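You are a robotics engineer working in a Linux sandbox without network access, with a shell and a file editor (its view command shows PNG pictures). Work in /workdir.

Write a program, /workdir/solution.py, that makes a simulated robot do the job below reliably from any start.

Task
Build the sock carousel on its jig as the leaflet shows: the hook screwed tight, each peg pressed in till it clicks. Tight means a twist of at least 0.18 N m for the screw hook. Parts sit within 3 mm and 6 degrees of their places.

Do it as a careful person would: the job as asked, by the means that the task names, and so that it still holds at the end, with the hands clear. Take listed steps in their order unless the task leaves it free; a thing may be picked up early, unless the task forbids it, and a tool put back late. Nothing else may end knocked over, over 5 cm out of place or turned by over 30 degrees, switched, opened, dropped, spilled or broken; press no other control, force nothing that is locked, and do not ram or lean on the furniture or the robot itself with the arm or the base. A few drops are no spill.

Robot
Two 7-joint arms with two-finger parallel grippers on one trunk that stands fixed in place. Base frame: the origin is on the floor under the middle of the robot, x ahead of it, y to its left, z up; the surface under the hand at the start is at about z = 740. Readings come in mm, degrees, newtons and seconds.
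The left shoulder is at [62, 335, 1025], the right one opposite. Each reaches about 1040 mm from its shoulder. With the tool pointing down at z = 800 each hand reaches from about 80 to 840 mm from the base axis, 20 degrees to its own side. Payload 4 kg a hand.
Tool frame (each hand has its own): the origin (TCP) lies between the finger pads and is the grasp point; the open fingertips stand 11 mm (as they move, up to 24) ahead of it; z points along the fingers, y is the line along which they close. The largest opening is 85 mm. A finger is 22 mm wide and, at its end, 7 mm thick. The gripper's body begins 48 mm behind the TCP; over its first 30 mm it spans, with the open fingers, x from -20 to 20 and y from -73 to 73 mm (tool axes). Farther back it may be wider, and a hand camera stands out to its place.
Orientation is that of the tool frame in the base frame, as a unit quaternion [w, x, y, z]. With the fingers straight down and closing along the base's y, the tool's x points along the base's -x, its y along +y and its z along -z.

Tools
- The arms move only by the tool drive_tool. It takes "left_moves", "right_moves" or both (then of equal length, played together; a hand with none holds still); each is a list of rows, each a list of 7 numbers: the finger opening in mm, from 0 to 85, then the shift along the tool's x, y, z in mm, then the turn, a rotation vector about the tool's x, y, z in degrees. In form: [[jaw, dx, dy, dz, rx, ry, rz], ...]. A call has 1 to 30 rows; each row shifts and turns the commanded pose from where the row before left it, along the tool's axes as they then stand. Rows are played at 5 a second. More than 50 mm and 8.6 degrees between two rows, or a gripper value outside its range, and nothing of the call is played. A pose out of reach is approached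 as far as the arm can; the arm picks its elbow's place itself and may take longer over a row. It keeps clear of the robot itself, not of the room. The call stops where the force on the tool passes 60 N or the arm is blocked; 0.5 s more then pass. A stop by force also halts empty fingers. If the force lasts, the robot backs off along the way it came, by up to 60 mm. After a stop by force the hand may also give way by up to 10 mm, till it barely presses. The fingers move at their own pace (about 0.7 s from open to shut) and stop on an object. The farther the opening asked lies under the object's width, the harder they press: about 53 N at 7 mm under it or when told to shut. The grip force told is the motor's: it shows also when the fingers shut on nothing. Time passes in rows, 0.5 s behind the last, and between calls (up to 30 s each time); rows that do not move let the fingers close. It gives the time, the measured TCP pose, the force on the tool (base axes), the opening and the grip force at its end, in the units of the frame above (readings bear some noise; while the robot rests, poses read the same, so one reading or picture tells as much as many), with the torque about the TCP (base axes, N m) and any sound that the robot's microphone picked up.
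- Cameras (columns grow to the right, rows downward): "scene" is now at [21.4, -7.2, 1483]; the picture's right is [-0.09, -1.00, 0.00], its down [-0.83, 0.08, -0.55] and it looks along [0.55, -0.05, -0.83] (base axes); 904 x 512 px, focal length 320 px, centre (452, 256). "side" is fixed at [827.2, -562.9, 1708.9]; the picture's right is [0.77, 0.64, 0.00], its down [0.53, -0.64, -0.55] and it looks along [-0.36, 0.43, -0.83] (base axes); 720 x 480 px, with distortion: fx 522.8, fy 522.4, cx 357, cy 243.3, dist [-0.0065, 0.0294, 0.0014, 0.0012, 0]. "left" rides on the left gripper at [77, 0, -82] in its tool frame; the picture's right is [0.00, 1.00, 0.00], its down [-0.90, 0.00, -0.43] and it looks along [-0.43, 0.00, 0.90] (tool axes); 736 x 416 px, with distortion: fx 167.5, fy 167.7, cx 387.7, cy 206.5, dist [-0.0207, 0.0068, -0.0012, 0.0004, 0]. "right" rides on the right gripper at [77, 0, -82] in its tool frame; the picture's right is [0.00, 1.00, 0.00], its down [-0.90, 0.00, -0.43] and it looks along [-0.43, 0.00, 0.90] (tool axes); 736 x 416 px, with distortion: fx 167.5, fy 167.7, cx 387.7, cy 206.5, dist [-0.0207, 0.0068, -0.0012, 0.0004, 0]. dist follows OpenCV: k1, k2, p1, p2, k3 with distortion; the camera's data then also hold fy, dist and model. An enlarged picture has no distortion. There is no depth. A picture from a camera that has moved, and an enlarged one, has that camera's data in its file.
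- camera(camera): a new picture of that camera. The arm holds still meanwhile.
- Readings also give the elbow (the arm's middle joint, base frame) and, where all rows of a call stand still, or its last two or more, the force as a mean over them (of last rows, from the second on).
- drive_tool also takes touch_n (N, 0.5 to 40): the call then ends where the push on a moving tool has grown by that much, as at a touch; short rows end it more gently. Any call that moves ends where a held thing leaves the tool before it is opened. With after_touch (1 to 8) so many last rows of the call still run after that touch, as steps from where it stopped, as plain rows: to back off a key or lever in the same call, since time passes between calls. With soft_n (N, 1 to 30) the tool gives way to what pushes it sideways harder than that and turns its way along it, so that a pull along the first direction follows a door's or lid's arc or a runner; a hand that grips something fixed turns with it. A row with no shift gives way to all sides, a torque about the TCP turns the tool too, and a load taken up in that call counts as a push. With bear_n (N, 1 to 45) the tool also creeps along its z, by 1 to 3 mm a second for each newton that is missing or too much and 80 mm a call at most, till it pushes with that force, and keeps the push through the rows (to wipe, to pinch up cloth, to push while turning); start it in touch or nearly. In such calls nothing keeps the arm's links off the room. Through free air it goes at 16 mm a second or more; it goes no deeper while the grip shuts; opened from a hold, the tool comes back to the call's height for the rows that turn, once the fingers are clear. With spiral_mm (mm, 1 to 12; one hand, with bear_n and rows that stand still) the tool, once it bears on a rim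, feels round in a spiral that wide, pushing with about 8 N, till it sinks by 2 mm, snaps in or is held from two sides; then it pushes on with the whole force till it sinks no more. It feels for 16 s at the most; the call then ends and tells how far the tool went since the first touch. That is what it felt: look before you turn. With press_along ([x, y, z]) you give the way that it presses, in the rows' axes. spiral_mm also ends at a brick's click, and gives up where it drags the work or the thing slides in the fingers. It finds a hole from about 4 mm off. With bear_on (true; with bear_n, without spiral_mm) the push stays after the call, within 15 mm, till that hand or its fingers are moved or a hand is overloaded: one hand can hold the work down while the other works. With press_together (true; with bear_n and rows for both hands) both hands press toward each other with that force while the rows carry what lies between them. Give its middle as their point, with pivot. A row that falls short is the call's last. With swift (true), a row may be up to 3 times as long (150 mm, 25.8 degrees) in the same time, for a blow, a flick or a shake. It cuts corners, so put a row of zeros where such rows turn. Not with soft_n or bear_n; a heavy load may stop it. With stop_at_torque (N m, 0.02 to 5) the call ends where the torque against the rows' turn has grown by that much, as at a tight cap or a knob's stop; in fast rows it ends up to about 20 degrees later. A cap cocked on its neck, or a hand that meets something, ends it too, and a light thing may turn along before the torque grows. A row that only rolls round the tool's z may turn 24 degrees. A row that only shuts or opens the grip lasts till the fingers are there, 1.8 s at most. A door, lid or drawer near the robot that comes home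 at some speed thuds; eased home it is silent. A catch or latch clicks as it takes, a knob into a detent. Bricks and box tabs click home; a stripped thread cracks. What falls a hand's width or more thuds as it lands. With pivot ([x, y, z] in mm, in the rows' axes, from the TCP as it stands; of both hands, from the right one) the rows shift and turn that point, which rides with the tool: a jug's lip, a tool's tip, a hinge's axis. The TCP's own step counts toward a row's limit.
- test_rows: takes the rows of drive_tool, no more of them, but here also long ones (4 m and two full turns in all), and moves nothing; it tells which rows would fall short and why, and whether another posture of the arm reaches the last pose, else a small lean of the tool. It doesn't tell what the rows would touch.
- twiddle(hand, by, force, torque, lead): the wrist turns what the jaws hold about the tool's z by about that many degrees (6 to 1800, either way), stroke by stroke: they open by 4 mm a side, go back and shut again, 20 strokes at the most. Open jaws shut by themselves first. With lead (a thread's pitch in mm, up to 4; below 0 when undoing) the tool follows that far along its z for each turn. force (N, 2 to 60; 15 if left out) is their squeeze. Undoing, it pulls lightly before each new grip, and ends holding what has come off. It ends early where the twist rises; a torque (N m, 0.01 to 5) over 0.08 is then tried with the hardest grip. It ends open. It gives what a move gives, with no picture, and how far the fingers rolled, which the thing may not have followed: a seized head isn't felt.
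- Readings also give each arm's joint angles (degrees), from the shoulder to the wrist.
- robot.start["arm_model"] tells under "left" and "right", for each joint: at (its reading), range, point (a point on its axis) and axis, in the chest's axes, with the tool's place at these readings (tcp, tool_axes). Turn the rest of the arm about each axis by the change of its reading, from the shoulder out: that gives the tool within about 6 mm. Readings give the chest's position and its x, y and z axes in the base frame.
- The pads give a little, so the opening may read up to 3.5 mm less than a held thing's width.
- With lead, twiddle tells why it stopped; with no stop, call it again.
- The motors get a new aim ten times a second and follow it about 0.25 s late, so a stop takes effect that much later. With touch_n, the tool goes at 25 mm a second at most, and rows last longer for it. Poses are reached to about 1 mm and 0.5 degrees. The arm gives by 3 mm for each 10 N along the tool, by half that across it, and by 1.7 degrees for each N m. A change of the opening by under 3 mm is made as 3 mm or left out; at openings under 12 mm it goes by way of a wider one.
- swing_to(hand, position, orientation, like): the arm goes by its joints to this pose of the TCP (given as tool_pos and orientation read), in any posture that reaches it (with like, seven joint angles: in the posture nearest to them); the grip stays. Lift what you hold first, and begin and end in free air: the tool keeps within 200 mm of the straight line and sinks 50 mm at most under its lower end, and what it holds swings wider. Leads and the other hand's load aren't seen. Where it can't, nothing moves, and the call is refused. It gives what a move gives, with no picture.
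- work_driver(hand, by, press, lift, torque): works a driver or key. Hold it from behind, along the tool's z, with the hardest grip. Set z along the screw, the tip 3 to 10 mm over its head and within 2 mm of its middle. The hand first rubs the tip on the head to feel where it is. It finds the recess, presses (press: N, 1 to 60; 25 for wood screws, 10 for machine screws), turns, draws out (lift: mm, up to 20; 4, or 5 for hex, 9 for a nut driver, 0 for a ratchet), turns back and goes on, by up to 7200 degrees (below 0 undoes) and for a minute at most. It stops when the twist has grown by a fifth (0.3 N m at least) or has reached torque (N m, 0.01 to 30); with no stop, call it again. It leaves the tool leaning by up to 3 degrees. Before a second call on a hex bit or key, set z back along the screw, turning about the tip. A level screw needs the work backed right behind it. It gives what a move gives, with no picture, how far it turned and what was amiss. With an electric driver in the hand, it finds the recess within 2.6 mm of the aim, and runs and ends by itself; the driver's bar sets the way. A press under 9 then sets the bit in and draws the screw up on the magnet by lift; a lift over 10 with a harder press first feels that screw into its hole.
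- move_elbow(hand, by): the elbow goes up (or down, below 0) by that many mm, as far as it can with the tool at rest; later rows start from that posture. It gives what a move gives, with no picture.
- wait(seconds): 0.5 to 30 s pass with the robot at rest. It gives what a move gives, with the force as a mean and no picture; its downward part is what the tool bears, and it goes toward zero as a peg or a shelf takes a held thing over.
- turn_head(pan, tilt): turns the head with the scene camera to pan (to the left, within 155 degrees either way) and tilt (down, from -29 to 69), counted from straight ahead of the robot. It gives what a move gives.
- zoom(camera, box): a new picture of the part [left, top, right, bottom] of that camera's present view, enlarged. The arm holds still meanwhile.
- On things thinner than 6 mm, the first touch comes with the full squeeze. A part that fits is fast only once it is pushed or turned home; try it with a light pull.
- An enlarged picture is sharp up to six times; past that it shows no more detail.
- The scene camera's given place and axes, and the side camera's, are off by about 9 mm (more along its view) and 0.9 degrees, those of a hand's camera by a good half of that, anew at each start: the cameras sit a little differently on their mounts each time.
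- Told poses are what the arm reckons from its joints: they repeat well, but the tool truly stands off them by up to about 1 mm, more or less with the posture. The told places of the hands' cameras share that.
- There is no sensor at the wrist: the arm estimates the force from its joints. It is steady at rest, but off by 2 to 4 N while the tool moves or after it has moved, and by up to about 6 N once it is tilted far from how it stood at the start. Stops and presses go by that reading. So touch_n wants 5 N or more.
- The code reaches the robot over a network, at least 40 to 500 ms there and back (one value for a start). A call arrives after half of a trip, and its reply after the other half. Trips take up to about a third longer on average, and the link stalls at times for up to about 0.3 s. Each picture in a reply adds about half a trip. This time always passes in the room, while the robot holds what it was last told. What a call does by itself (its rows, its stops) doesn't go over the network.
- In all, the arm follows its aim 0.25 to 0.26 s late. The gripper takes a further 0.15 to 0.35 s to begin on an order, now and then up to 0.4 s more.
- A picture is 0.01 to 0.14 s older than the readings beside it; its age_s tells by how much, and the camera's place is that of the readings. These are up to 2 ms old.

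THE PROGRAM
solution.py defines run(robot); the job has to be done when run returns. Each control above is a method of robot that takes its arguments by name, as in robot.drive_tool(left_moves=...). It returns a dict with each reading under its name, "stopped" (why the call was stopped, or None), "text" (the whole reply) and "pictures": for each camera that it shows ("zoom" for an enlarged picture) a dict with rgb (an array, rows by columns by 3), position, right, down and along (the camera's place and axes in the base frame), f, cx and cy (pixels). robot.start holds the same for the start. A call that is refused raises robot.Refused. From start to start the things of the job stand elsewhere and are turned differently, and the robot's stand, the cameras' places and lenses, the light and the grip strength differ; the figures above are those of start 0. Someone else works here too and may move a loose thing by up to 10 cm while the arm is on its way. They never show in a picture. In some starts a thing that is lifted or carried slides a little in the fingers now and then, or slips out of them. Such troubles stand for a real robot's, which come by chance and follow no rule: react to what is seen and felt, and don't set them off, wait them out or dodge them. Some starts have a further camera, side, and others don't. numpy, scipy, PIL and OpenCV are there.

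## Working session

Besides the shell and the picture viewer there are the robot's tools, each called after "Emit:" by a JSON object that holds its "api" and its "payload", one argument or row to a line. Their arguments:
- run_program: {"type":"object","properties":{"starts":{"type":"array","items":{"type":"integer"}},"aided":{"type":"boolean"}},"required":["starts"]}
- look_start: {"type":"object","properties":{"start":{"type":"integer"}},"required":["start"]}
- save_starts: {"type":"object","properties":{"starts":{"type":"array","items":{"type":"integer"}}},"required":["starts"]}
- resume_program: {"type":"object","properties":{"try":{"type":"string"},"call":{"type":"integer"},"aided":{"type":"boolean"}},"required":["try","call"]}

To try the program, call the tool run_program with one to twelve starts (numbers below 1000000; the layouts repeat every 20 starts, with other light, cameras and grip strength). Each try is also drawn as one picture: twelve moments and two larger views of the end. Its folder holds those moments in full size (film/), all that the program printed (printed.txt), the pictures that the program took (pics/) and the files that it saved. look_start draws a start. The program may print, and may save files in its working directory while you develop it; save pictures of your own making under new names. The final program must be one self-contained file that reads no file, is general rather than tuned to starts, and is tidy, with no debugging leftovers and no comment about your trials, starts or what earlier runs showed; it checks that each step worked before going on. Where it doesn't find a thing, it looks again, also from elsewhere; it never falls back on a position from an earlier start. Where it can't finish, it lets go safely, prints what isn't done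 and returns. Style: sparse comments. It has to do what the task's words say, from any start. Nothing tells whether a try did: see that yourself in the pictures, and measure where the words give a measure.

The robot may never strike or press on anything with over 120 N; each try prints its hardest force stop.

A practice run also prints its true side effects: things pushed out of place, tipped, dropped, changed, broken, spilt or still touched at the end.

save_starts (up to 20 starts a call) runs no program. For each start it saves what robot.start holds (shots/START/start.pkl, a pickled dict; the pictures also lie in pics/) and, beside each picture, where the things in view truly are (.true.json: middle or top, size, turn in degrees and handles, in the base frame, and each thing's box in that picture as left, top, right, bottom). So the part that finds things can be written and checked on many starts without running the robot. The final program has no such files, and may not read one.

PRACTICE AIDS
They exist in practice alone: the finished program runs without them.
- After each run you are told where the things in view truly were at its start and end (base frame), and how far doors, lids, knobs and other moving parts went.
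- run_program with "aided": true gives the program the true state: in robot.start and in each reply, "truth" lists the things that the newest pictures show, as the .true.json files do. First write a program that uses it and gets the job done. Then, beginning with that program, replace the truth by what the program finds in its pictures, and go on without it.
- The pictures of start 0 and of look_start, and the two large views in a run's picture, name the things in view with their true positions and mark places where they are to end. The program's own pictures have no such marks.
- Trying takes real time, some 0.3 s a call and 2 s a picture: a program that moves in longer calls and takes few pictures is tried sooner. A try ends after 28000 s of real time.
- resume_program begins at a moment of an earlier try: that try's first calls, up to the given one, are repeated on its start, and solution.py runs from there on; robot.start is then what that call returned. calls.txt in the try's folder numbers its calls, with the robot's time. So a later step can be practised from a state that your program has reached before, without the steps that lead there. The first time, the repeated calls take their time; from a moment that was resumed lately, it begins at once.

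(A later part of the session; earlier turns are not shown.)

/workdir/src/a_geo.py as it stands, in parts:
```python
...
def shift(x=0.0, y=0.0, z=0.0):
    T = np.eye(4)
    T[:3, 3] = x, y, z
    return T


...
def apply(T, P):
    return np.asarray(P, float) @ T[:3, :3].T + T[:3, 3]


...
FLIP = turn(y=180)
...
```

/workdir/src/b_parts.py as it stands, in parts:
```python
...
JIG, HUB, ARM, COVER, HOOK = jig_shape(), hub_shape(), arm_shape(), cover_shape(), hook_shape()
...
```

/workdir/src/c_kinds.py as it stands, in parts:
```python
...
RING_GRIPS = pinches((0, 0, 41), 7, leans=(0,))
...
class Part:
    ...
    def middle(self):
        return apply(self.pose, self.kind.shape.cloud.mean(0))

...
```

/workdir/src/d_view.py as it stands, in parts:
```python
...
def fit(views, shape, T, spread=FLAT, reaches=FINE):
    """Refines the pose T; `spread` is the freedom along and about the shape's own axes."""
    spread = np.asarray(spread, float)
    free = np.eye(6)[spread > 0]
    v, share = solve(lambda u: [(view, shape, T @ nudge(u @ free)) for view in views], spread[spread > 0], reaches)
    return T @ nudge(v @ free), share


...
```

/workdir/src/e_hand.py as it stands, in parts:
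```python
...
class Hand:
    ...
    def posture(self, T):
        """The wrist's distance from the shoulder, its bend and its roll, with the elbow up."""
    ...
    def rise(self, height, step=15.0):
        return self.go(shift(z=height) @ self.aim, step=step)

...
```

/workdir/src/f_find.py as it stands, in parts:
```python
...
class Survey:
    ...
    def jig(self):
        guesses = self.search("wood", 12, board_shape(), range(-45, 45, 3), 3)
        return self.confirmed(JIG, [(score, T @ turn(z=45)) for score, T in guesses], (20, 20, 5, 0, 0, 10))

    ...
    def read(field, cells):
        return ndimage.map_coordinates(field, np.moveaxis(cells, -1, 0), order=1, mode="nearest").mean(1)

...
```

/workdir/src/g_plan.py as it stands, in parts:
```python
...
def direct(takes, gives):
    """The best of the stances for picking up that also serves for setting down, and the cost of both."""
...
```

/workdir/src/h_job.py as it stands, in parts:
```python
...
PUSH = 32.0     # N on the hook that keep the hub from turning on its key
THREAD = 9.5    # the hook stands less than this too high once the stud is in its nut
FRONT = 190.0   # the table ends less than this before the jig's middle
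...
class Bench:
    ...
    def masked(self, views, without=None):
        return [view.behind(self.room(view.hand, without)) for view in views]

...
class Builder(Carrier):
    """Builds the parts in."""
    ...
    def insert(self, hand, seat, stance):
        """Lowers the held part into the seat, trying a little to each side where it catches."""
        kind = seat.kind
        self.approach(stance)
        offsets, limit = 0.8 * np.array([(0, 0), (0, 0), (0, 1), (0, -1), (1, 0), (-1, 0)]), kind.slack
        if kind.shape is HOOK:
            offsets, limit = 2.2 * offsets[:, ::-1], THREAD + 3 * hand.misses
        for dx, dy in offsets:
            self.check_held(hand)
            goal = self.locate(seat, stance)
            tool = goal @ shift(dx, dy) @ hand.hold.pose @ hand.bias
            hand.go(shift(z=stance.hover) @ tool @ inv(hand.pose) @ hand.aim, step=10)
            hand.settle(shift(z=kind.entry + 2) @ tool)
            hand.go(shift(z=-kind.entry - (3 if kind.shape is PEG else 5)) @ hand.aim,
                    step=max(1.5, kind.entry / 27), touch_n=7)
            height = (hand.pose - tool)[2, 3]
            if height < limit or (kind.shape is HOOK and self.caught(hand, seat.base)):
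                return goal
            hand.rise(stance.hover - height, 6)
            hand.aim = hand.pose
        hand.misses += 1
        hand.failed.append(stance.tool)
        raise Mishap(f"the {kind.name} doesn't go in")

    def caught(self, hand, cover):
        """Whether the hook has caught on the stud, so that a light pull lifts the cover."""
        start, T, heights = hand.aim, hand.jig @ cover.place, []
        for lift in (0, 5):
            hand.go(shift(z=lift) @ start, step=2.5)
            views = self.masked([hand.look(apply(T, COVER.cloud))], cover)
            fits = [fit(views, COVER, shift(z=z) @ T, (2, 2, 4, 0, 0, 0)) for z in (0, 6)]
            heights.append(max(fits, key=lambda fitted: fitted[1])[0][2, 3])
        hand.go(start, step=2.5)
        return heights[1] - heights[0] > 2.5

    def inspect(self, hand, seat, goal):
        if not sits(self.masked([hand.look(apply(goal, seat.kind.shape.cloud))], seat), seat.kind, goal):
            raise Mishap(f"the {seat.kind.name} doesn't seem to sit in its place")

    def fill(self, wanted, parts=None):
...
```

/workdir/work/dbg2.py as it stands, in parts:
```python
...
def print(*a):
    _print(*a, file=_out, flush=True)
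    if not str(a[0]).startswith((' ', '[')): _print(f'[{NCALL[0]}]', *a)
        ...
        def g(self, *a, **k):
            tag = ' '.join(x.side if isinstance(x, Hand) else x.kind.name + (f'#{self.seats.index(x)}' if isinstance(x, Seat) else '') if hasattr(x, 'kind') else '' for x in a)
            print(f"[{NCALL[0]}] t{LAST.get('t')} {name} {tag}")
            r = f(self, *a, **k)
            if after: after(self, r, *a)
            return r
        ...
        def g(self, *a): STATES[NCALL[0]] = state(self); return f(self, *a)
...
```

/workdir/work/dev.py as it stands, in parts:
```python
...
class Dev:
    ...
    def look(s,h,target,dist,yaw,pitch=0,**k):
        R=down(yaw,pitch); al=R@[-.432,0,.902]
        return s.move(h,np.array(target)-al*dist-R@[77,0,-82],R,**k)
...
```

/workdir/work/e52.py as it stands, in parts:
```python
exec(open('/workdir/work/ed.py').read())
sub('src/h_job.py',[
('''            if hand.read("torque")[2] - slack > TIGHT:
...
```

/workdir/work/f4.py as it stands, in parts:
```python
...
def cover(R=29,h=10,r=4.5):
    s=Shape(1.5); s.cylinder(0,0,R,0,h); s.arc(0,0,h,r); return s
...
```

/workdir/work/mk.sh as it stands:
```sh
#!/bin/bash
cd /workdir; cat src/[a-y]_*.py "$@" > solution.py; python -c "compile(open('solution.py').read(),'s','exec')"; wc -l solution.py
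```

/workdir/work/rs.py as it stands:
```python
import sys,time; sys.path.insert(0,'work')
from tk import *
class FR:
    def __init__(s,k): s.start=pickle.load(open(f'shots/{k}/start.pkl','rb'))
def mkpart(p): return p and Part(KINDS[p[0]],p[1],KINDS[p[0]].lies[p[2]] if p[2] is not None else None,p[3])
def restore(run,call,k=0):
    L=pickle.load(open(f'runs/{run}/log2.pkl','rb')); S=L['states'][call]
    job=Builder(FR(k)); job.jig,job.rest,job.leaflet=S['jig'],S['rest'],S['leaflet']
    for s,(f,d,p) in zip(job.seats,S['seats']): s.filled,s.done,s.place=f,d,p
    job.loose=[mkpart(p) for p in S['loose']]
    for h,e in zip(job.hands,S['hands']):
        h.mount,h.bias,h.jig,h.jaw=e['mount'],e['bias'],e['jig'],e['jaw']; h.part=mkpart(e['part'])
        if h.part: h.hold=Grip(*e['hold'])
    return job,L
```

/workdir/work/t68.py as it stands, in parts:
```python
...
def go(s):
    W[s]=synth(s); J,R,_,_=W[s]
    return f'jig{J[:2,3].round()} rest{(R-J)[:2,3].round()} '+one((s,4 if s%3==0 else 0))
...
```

```bash
cd /workdir; python - <<'E'
p='src/h_job.py'; s=open(p).read()
a=s.index('    def caught(self'); b=s.index('    def inspect(self')
s=s[:a]+'''    def caught(self, hand, cover):
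        """Whether the hook has caught on the stud, so that a light pull lifts the cover."""
        def level():
            views = self.masked([hand.look(apply(T, COVER.cloud))], cover)
            fits = [fit(views, COVER, shift(z=z) @ T, (2, 2, 4, 0, 0, 0)) for z in (0, 6)]
            return max(fits, key=lambda fitted: fitted[1])[0][2, 3]

        T = hand.jig @ cover.place
        before = level()
        hand.rise(5, 2.5)
        if lifted := level() - before > 2:
            hand.rise(-5, 2.5)
        return lifted

'''+s[b:]
old='''            height = (hand.pose - tool)[2, 3]
            if height < limit or (kind.shape is HOOK and self.caught(hand, seat.base)):
                return goal
            hand.rise(stance.hover - height, 6)
'''
new='''            if (hand.pose - tool)[2, 3] < limit or (kind.shape is HOOK and self.caught(hand, seat.base)):
                return goal
            hand.rise(stance.hover - (hand.pose - tool)[2, 3], 6)
'''
assert old in s; s=s.replace(old,new)
old='2.2 * offsets[:, ::-1], THREAD + 3 * hand.misses'; assert old in s; s=s.replace(old,'2.2 * offsets[:, ::-1], THREAD')
old='THREAD = 9.5    # the hook stands less than this too high once the stud is in its nut'; assert old in s
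s=s.replace(old,'THREAD = 9.0    # a hook that stands less than this too high has the stud in its nut')
open(p,'w').write(s)
E
work/mk.sh; cat work/t68.py
```

```text
2200 solution.py
src=open('work/t61.py').read().split("if __name__")[0].replace("Builder(FR(s))","Builder(FR(s%20))")
exec(src)
K_={k.name:k for k in KINDS.values()}
def hull(P):
    h=cv2.convexHull(P[:,:2].astype(np.float32))[:,0]
    return h,np.vstack([np.linspace(a,b,25) for a,b in zip(h,np.roll(h,-1,0))])
def gap(A,B):
    if cv2.intersectConvexConvex(A[0],B[0])[0]>0: return -1
    return np.linalg.norm(A[1][:,None]-B[1][None],axis=2).min()
def synth(s):
    r=np.random.default_rng(s); u=r.uniform
    j=np.array([r.choice([363,363,413,413,463,463,513,513,563,613]),r.choice([-100,-50,0,0,50,50,100,150,200])],float)
    J=shift(*j,TABLE)@turn(z=45); H=[hull(apply(J,JIG.cloud))]
    Lf=shift(*j+(u(245,320),u(-90,90)),TABLE)@turn(z=u(-12,12)); H.append(hull(apply(Lf,LEAFLET.cloud)))
    def place(shape,lie,xr,yr,yaw,least):
        while True:
            T=shift(*j+(u(*xr),u(*yr)),TABLE)@turn(z=u(*yaw))@lie
            P=apply(T,shape.cloud); h=hull(P); m=P.mean(0)
            if P[:,0].min()>j[0]-172+0*m[0] and abs(m[1])<560 and min(np.hypot(m[0]-62,abs(m[1])-335),999)<800 and all(gap(h,o)>least for o in H): H.append(h); return T
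    R=place(REST,np.eye(4),(-70,100),(-370,-250),(60,120),22)
    parts=[(n,R@inv(W[0][1])@T,l) for n,T,l in W[0][3] if 'peg' in n]
    for n in ['arm']*4+['hub','cover','hook']:
        k=K_[n]; l=int(r.integers(2)) if n=='hook' else 0
        parts.append((n,place(k.shape,k.lies[l].pose,(-160,255),(-20,420),(0,360),22) if n=='arm' else place(k.shape,k.lies[l].pose,(-155,295),(-535,65),(0,360),22),l))
    return J,R,Lf,parts
W=dict(enumerate(W)) if not isinstance(W,dict) else W
def go(s):
    W[s]=synth(s); J,R,_,_=W[s]
    return f'jig{J[:2,3].round()} rest{(R-J)[:2,3].round()} '+one((s,4 if s%3==0 else 0))
if __name__=='__main__':
    with Pool(2) as P:
        for r in P.imap(go,range(int(sys.argv[1]),int(sys.argv[2]))): print(r,flush=True)
```

```bash
cd /workdir; cat work/t61.py
```

```text
exec(open('work/rs.py').read())
from multiprocessing import Pool
W=pickle.load(open('work/worlds.pkl','rb'))
def one(a):
    s,seed=a; rng=np.random.default_rng(seed*100+s); t0=time.time()
    job=Builder(FR(s)); J,R,Lf,parts=W[s]
    dj,dr=shift(*rng.normal(0,2.5,2)),shift(*rng.normal(0,2.5,2))
    job.jig,job.rest,job.leaflet=dj@J,dr@R,Lf
    for h in job.hands: h.jig=shift(*rng.normal(0,1,2))@job.jig
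    names=[n for n,_,_ in parts if 'peg' in n]
    if seed%2: rng.shuffle(names)
    names=iter(names); K={k.name:k for k in KINDS.values()}
    job.loose=[Part(K[next(names)],dr@T) if 'peg' in n else Part(K[n],shift(*rng.normal(0,2,2))@T,K[n].lies[l]) for n,T,l in parts]
    if seed>=4:     # something was moved
        c=[p for p in job.loose if p.lie]; p=c[rng.integers(len(c))]
        for _ in range(50):
            a=rng.uniform(0,6.3); T=shift(*rng.uniform(40,100)*np.array([np.cos(a),np.sin(a)]))@p.pose
            pts=apply(T,p.kind.shape.cloud)
            if job.room(job.hands[0],p).clearance(pts+(0,0,3)*np.ones(3)*0).min()>-1e9 and Shape().add(job.room(job.hands[0],p),np.eye(4)).clearance(pts[pts[:,2]>TABLE+7]).min()>5: p.pose=T; break
    out=[]
    def fetch(plan):
        part,take=plan(); h=take.hand; job.loose.remove(part); h.part,h.hold,h.misses=part,Grip(take.grip.pose,take.grip.width),0
        out.append(f'{part.kind.name[:3]}:{h.side[0]}{take.strain+take.squeeze:.1f}'); return h
    def put(h,seat,st):
        out[-1]+=f'+{st.strain+st.squeeze:.1f}'; h.part=None; seat.fill(True)
        if seat.kind.shape is HOOK: seat.place=seat.place@turn(z=rng.uniform(0,360))
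    def pass_on(g,seat):
        t=job.other(g); p,c=job.best_pass(g.part.kind,g,g.hold,job.seat_stances(t,seat,seat.kind.grips))
        if p is None: return False
        t.part,t.hold,t.misses=g.part,Grip(p[0].pose,p[0].width),0; g.part=None; out[-1]+=f'>pass{c:.1f}'; return True
    def approach(st,alone=True): pass
    def ex(p,h,g): raise GiveUp(f"extract {p.kind.name} {p.middle.round()} rel jig {(p.middle-job.jig[:3,3]).round()} rel rest {(p.middle-job.rest[:3,3]).round()} leaflet {(p.middle-job.leaflet[:3,3]).round()}")
    job.extract=ex
    def press(seats):
        options=[[st for h in job.hands for st in stances(h,[h.jig@seat.place],THUMBS,job.room(h,seat),25)] for seat in seats]
        ch,c=cheapest((sum(s.strain for s in g),lambda g=g:crowding(g),g) for g in product(*options) if len({s.hand for s in g})==len(g))
        if c>2: out.append(f'P{c:.1f}')
        for x in seats: x.done=True
    sd=job.set_down
    def set_down(h): out[-1]+='>DOWN'; sd(h)
    for h in job.hands:
        h.go=lambda *a,**k:True; h.grip=lambda j:0
    job.fetch,job.put,job.pass_on,job.press,job.approach,job.set_down=fetch,put,pass_on,press,approach,set_down
    try:
        job.make_way()
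        for n in range(70):
            if all(x.done for x in job.seats): break
            job.advance()
        else: out.append('LOOP')
    except Exception as e: out.append(f'EXC {type(e).__name__} {e}')
    return f'{s} {seed} {time.time()-t0:.0f}s n={len(out)} '+' '.join(out).replace('0.0','0')
if __name__=='__main__':
    with Pool(int(sys.argv[1])) as P:
        for r in P.imap(one,[(s,seed) for seed in map(int,sys.argv[2:]) for s in range(20)]): print(r,flush=True)
```

```bash
cd /workdir; sed -n '/^def passing_jaws/,$p' src/g_plan.py; grep -c "DOWN" work/t68b.txt; grep "DOWN" work/t68b.txt | cut -c1-200 | head -12
```

```text
def passing_jaws(hold, grip):
    """Openings with which one hand can let go and the other take hold, or None where they'd clash."""
    far = shift(z=TABLE + 1000)
    jaws = []
    for mine, other in ((hold, grip), (grip, hold)):
        room = Shape().add(gripper_shape(other.width), far @ other.pose)
        tools = [far @ mine.pose @ shift(z=-back) for back in (0, 20, 45)]
        if spare(room, tools[:1], mine.width) < 2:
            return None
        jaws.append(next((mine.width + more for more in (22, 12) if spare(room, tools, mine.width + more) > 0), None))
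    return jaws if all(jaws) else None


def meeting(shape, giver, hold, taker, grip, room, x):
    """The part's pose in the air at which the hands can best pass it, and the cost."""
    def tight(ways):
        roomy = (spare(room, tools, own.width + 22, apply(inv(own.pose), shape.cloud)) > 25 for _, own, tools in ways)
        return 0 if all(roomy) else np.inf

    a, b = hold.pose[:3, 2], grip.pose[:3, 2]
    across = unit(a - b)
    up = -unit(a + b + 0.01 * hold.pose[:3, 0])
    up = unit(up - across * (up @ across))
    R = np.eye(4)
    R[:3, :3] = [taker.sign * np.cross(across, up), taker.sign * across, up]
    R = R @ shift(*-(hold.pose + grip.pose)[:3, 3] / 2)
    pitches = range(0, 360, 30) if a @ b < -0.6 else (0, 25, -25)
    options = []
    for y, z, pitch in product(range(-250, 251, 100), range(110, 380, 45), pitches):
        T = shift(x, y, TABLE + z) @ turn(y=pitch) @ R
        ways = [(hand, own, [T @ own.pose, T @ own.pose @ shift(z=-BACK)])
                for hand, own in ((giver, hold), (taker, grip))]
        cost = z / 150 + sum(max(map(hand.strain, tools)) + hand.doubt(tools[0]) for hand, _, tools in ways)
        options.append((cost, partial(tight, ways), T))
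    return cheapest(options)


def crowding(group):
    """A cost for want of room, with the hands in these stances at once."""
    cost = sum(stance.squeeze for stance in group)
    if len(group) == 2:
        a, b = group
        crossed = a.hand.sign * (a.tool - b.tool)[1, 3] < 0
        if crossed or spare(Shape().add(gripper_shape(0), a.tool), [b.tool], 0) < 25:
            return np.inf
        cost += sum(abs(stance.hand.posture(stance.tool)[2]) for stance in group) / 180
        cost += ramp(-np.linalg.norm((a.tool - b.tool) @ (0, 0, -WRIST, 1)), -225, -175)
    return cost


24
jig[563. 200.] rest[  44. -336.] 620 0 3s n=16 hub:r0.9+0.8 arm:l0+0 arm:l0+0 arm:l0+0 arm:l0.9+0.7 cov:l0.2+0.2 hoo:l1.6>DOWN hoo:r0>pass1.0+0.2 red:l0.3+0.2 red:l0.1+0 red:l1.2+0.2 red:r0+0.1 yel:l1
jig[ 613. -100.] rest[  87. -340.] 659 0 3s n=16 hub:r0+0 arm:r1.5+0.3 arm:l0.7+1.3 arm:l0.6+0.2 arm:l0+1.5 cov:r0+0 hoo:r0.8>DOWN hoo:l0>pass0.9+0.2 red:r0.2+0.2 red:r0+0 red:r0+0 red:r0+0 yel:r0.9+0
jig[ 613. -100.] rest[ -34. -326.] 663 4 7s n=16 hub:r1.1+0.7 arm:r0.2+0.2 arm:l0.7+1.4 arm:l1.9+1.0 arm:r0.2+0.2 cov:r0.2+0.2 hoo:r2.6>DOWN hoo:l0>pass0.7+0.2 red:r0.2+0.2 red:r0+0.1 red:r0+0 red:r0+
jig[563. 200.] rest[ -34. -363.] 673 0 3s n=16 hoo:l0.3>DOWN hub:r0.5+0.6 arm:l0.2+0.2 arm:l2.0+0.2 arm:l0+0 arm:l0.5+0.2 cov:r0.2+1.0 hoo:r0.6>pass1.5+0.2 red:l0+0 red:l0+0 red:l0.2+0.2 red:r0+0 yel:
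jig[613.  50.] rest[ -21. -367.] 686 0 3s n=18 hoo:r4.0>DOWN hub:l0.1+0 arm:l0+0 arm:l4.0+1.6 arm:l0+0 arm:l0+0 cov:r0.2+0.2 hoo:r1.1>pass1.4+0.4 red:r0+0 red:l0+0.3 red:r0.2+1.7 red:r0+0.6 red:r0+0 y
jig[613.  50.] rest[ -37. -330.] 777 4 4s n=16 cov:r3.3>DOWN hub:r0+0.2 arm:l0+0.1 arm:l0.2+0.2 arm:l0.8+0.7 arm:l0.8+0.7 cov:r0.2+0.2 hoo:r0.6>pass1.0+0.4 red:l1.1+0.2 red:r0.2+1.6 red:r0+0.6 red:r0+
jig[613.   0.] rest[  -5. -334.] 784 0 4s n=18 hub:r1.4>DOWN hub:r0.8+0.7 arm:l1.6+0.7 arm:l0.7+0.7 arm:l0+0 arm:l0+0 cov:r0+0 hoo:r0.9>pass1.0+0.3 red:r0+0 red:l0.2+0.7 red:r0.2+0.7 red:r0+0 red:r0+0
jig[613.   0.] rest[  19. -355.] 834 4 3s n=16 arm:l0.4>DOWN hub:r0.2+0.2 arm:l0+0.1 arm:l0.2+0.3 arm:l0+0 arm:l0+0 cov:r1.1+0.7 hoo:r0.2>pass1.0+0.2 red:r0.2+1.5 red:r0.2+0.4 red:r0+0 red:r0+0 yel:r0
jig[613.   0.] rest[  41. -274.] 857 0 3s n=17 hub:r1.1>DOWN hub:l0+0 arm:l0.7+0.2 arm:l2.5+0.7 arm:l0+0 arm:l0+0 cov:r0+0 hoo:r0.2>pass1.0+0.2 red:r0.2+1.8 red:r0.2+0.5 red:r0+0 red:r0+0 yel:r0+0 yel
jig[613.   0.] rest[  37. -290.] 875 0 3s n=17 arm:l3.4>DOWN hub:r0+0 arm:l0+0.1 arm:l0.2+0.3 arm:l0+0 arm:l2.3+0.2 cov:r1.0+0.2 hoo:r1.6>pass1.0+0.1 red:r0.2+1.6 red:r0.2+0.4 red:r0+0 red:r0+0 yel:r0
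jig[ 513. -100.] rest[  74. -280.] 1010 0 3s n=16 arm:l0>DOWN hub:r0.3+0 arm:l0+0 arm:r0+0.1 arm:l0.4+0 arm:l0+0 cov:r0.2+0.2 hoo:r0.2>pass0.7+0.3 red:r0+0 red:r0+0 red:r0+0 red:r0+0 yel:r0+0.1 yel:r0
jig[613.  50.] rest[ -39. -305.] 1061 0 3s n=18 hoo:r1.8>DOWN hub:r1.6+1.6 arm:l0+0.1 arm:l0.2+0.2 arm:l0+0 arm:l0.2+0.2 cov:r0.2+0.2 hoo:r0.1>pass1.0+0.4 red:l1.0+0.2 red:r0.2+1.9 red:r0+0.7 red:r0+0
```

```bash
cd /workdir; cat > work/t71.py <<'E'
exec(open('work/t68.py').read().split("if __name__=='__main__':\n    with Pool(2)")[0])
f0=Builder.fill; N=[0]
def fill(self,wanted,parts=None):
    if wanted.kind.shape is HOOK and N[0]<3:
        N[0]+=1
        p=[p for p in self.loose if p.kind.shape is HOOK][0]
        takes,gives=self.takes(p),self.gives(wanted)
        print('hook at',p.middle.round(),'takes',{h.side:sum(t.hand is h for t in takes) for h in self.hands},'gives',{h.side:sum(t.hand is h for t in gives) for h in self.hands},'ring gives',{h.side:sum(t.hand is h and t.grip in RING_GRIPS for t in gives) for h in self.hands},'direct',direct(takes,gives)[1])
        for h in self.hands:
            print(h.side,[(round(g.strain,1),round(g.squeeze,1)) for g in gives if g.hand is h and g.grip in RING_GRIPS][:8], h.posture(shift(*self.jig[:2,3],938)@FLIP))
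    return f0(self,wanted,parts)
Builder.fill=fill
print(go(1311)[:300])
E
python work/t71.py
```

```text
hook at [800.  97. 750.] takes {'left': 6, 'right': 0} gives {'left': 32, 'right': 0} ring gives {'left': 32, 'right': 0} direct inf
left [(np.float64(0.0), np.float64(0.0)), (np.float64(0.0), np.float64(0.0)), (np.float64(0.0), np.float64(0.0)), (np.float64(0.0), np.float64(0.0)), (np.float64(0.0), np.float64(0.0)), (np.float64(0.0), np.float64(0.0)), (np.float64(0.0), np.float64(0.0)), (np.float64(0.3), np.float64(0.0))] (np.float64(642.725803934785), np.float64(76.25720929731345), np.float64(-156.96185042190993))
right [] (np.float64(738.842181375005), np.float64(107.56716516821756), np.float64(141.95507891083483))
hook at [536. 365. 750.] takes {'left': 26, 'right': 2} gives {'left': 32, 'right': 0} ring gives {'left': 32, 'right': 0} direct inf
left [(np.float64(0.0), np.float64(0.0)), (np.float64(0.0), np.float64(0.0)), (np.float64(0.0), np.float64(0.0)), (np.float64(0.0), np.float64(0.0)), (np.float64(0.0), np.float64(0.0)), (np.float64(0.0), np.float64(0.0)), (np.float64(0.0), np.float64(0.0)), (np.float64(0.3), np.float64(0.0))] (np.float64(642.725803934785), np.float64(76.25720929731345), np.float64(-156.96185042190993))
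right [] (np.float64(738.842181375005), np.float64(107.56716516821756), np.float64(141.95507891083483))
hook at [537. 367. 750.] takes {'left': 19, 'right': 0} gives {'left': 32, 'right': 0} ring gives {'left': 32, 'right': 0} direct inf
left [(np.float64(0.0), np.float64(0.0)), (np.float64(0.0), np.float64(0.0)), (np.float64(0.0), np.float64(0.0)), (np.float64(0.0), np.float64(0.0)), (np.float64(0.0), np.float64(0.0)), (np.float64(0.0), np.float64(0.0)), (np.float64(0.0), np.float64(0.0)), (np.float64(0.3), np.float64(0.0))] (np.float64(642.725803934785), np.float64(76.25720929731345), np.float64(-156.96185042190993))
right [] (np.float64(738.842181375005), np.float64(107.56716516821756), np.float64(141.95507891083483))
jig[613. 100.] rest[ -45. -320.] 1311 4 29s n=71 hub:r0.9+0.7 arm:l0.2+0.2 arm:l0.2+0.2 arm:l0+0 arm:l0+0 cov:r0.2+0.2 hoo:l2.9>DOWN hoo:l0>DOWN hoo:l0>DOWN hoo:l0>DOWN hoo:l0>DOWN hoo:l0>DOWN hoo:l0>DOWN hoo:l0>DOWN hoo:l0>DOWN hoo:l0>DOWN hoo:l0>DOWN hoo:l0>DOWN hoo:l0>DOWN hoo:l0>DOWN hoo:l0>DOWN
```

```bash
cd /workdir; work/mk.sh; python work/undef.py; awk 'length>120' solution.py | wc -l; cp -r src bak/src_060; cp solution.py bak/solution_060.py; md5sum solution.py
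```

```text
2200 solution.py
unused local back in add
unused local side in edges
unused local r in edges
unused local step in gripper_cloud
unused local middle in stray_pose
unused local x in overhead
unused local y in overhead
unused local now in open_seats
unused local last in open_seats
unused local grips in takes
unused local ends in plan_pick
unused local views in level
unused local start in twist
unused local gives in suited
unused globals {'run'}
unused methods []
long lines []
0
575d74ddac396ea8ec7b33d920a34e84  solution.py
```

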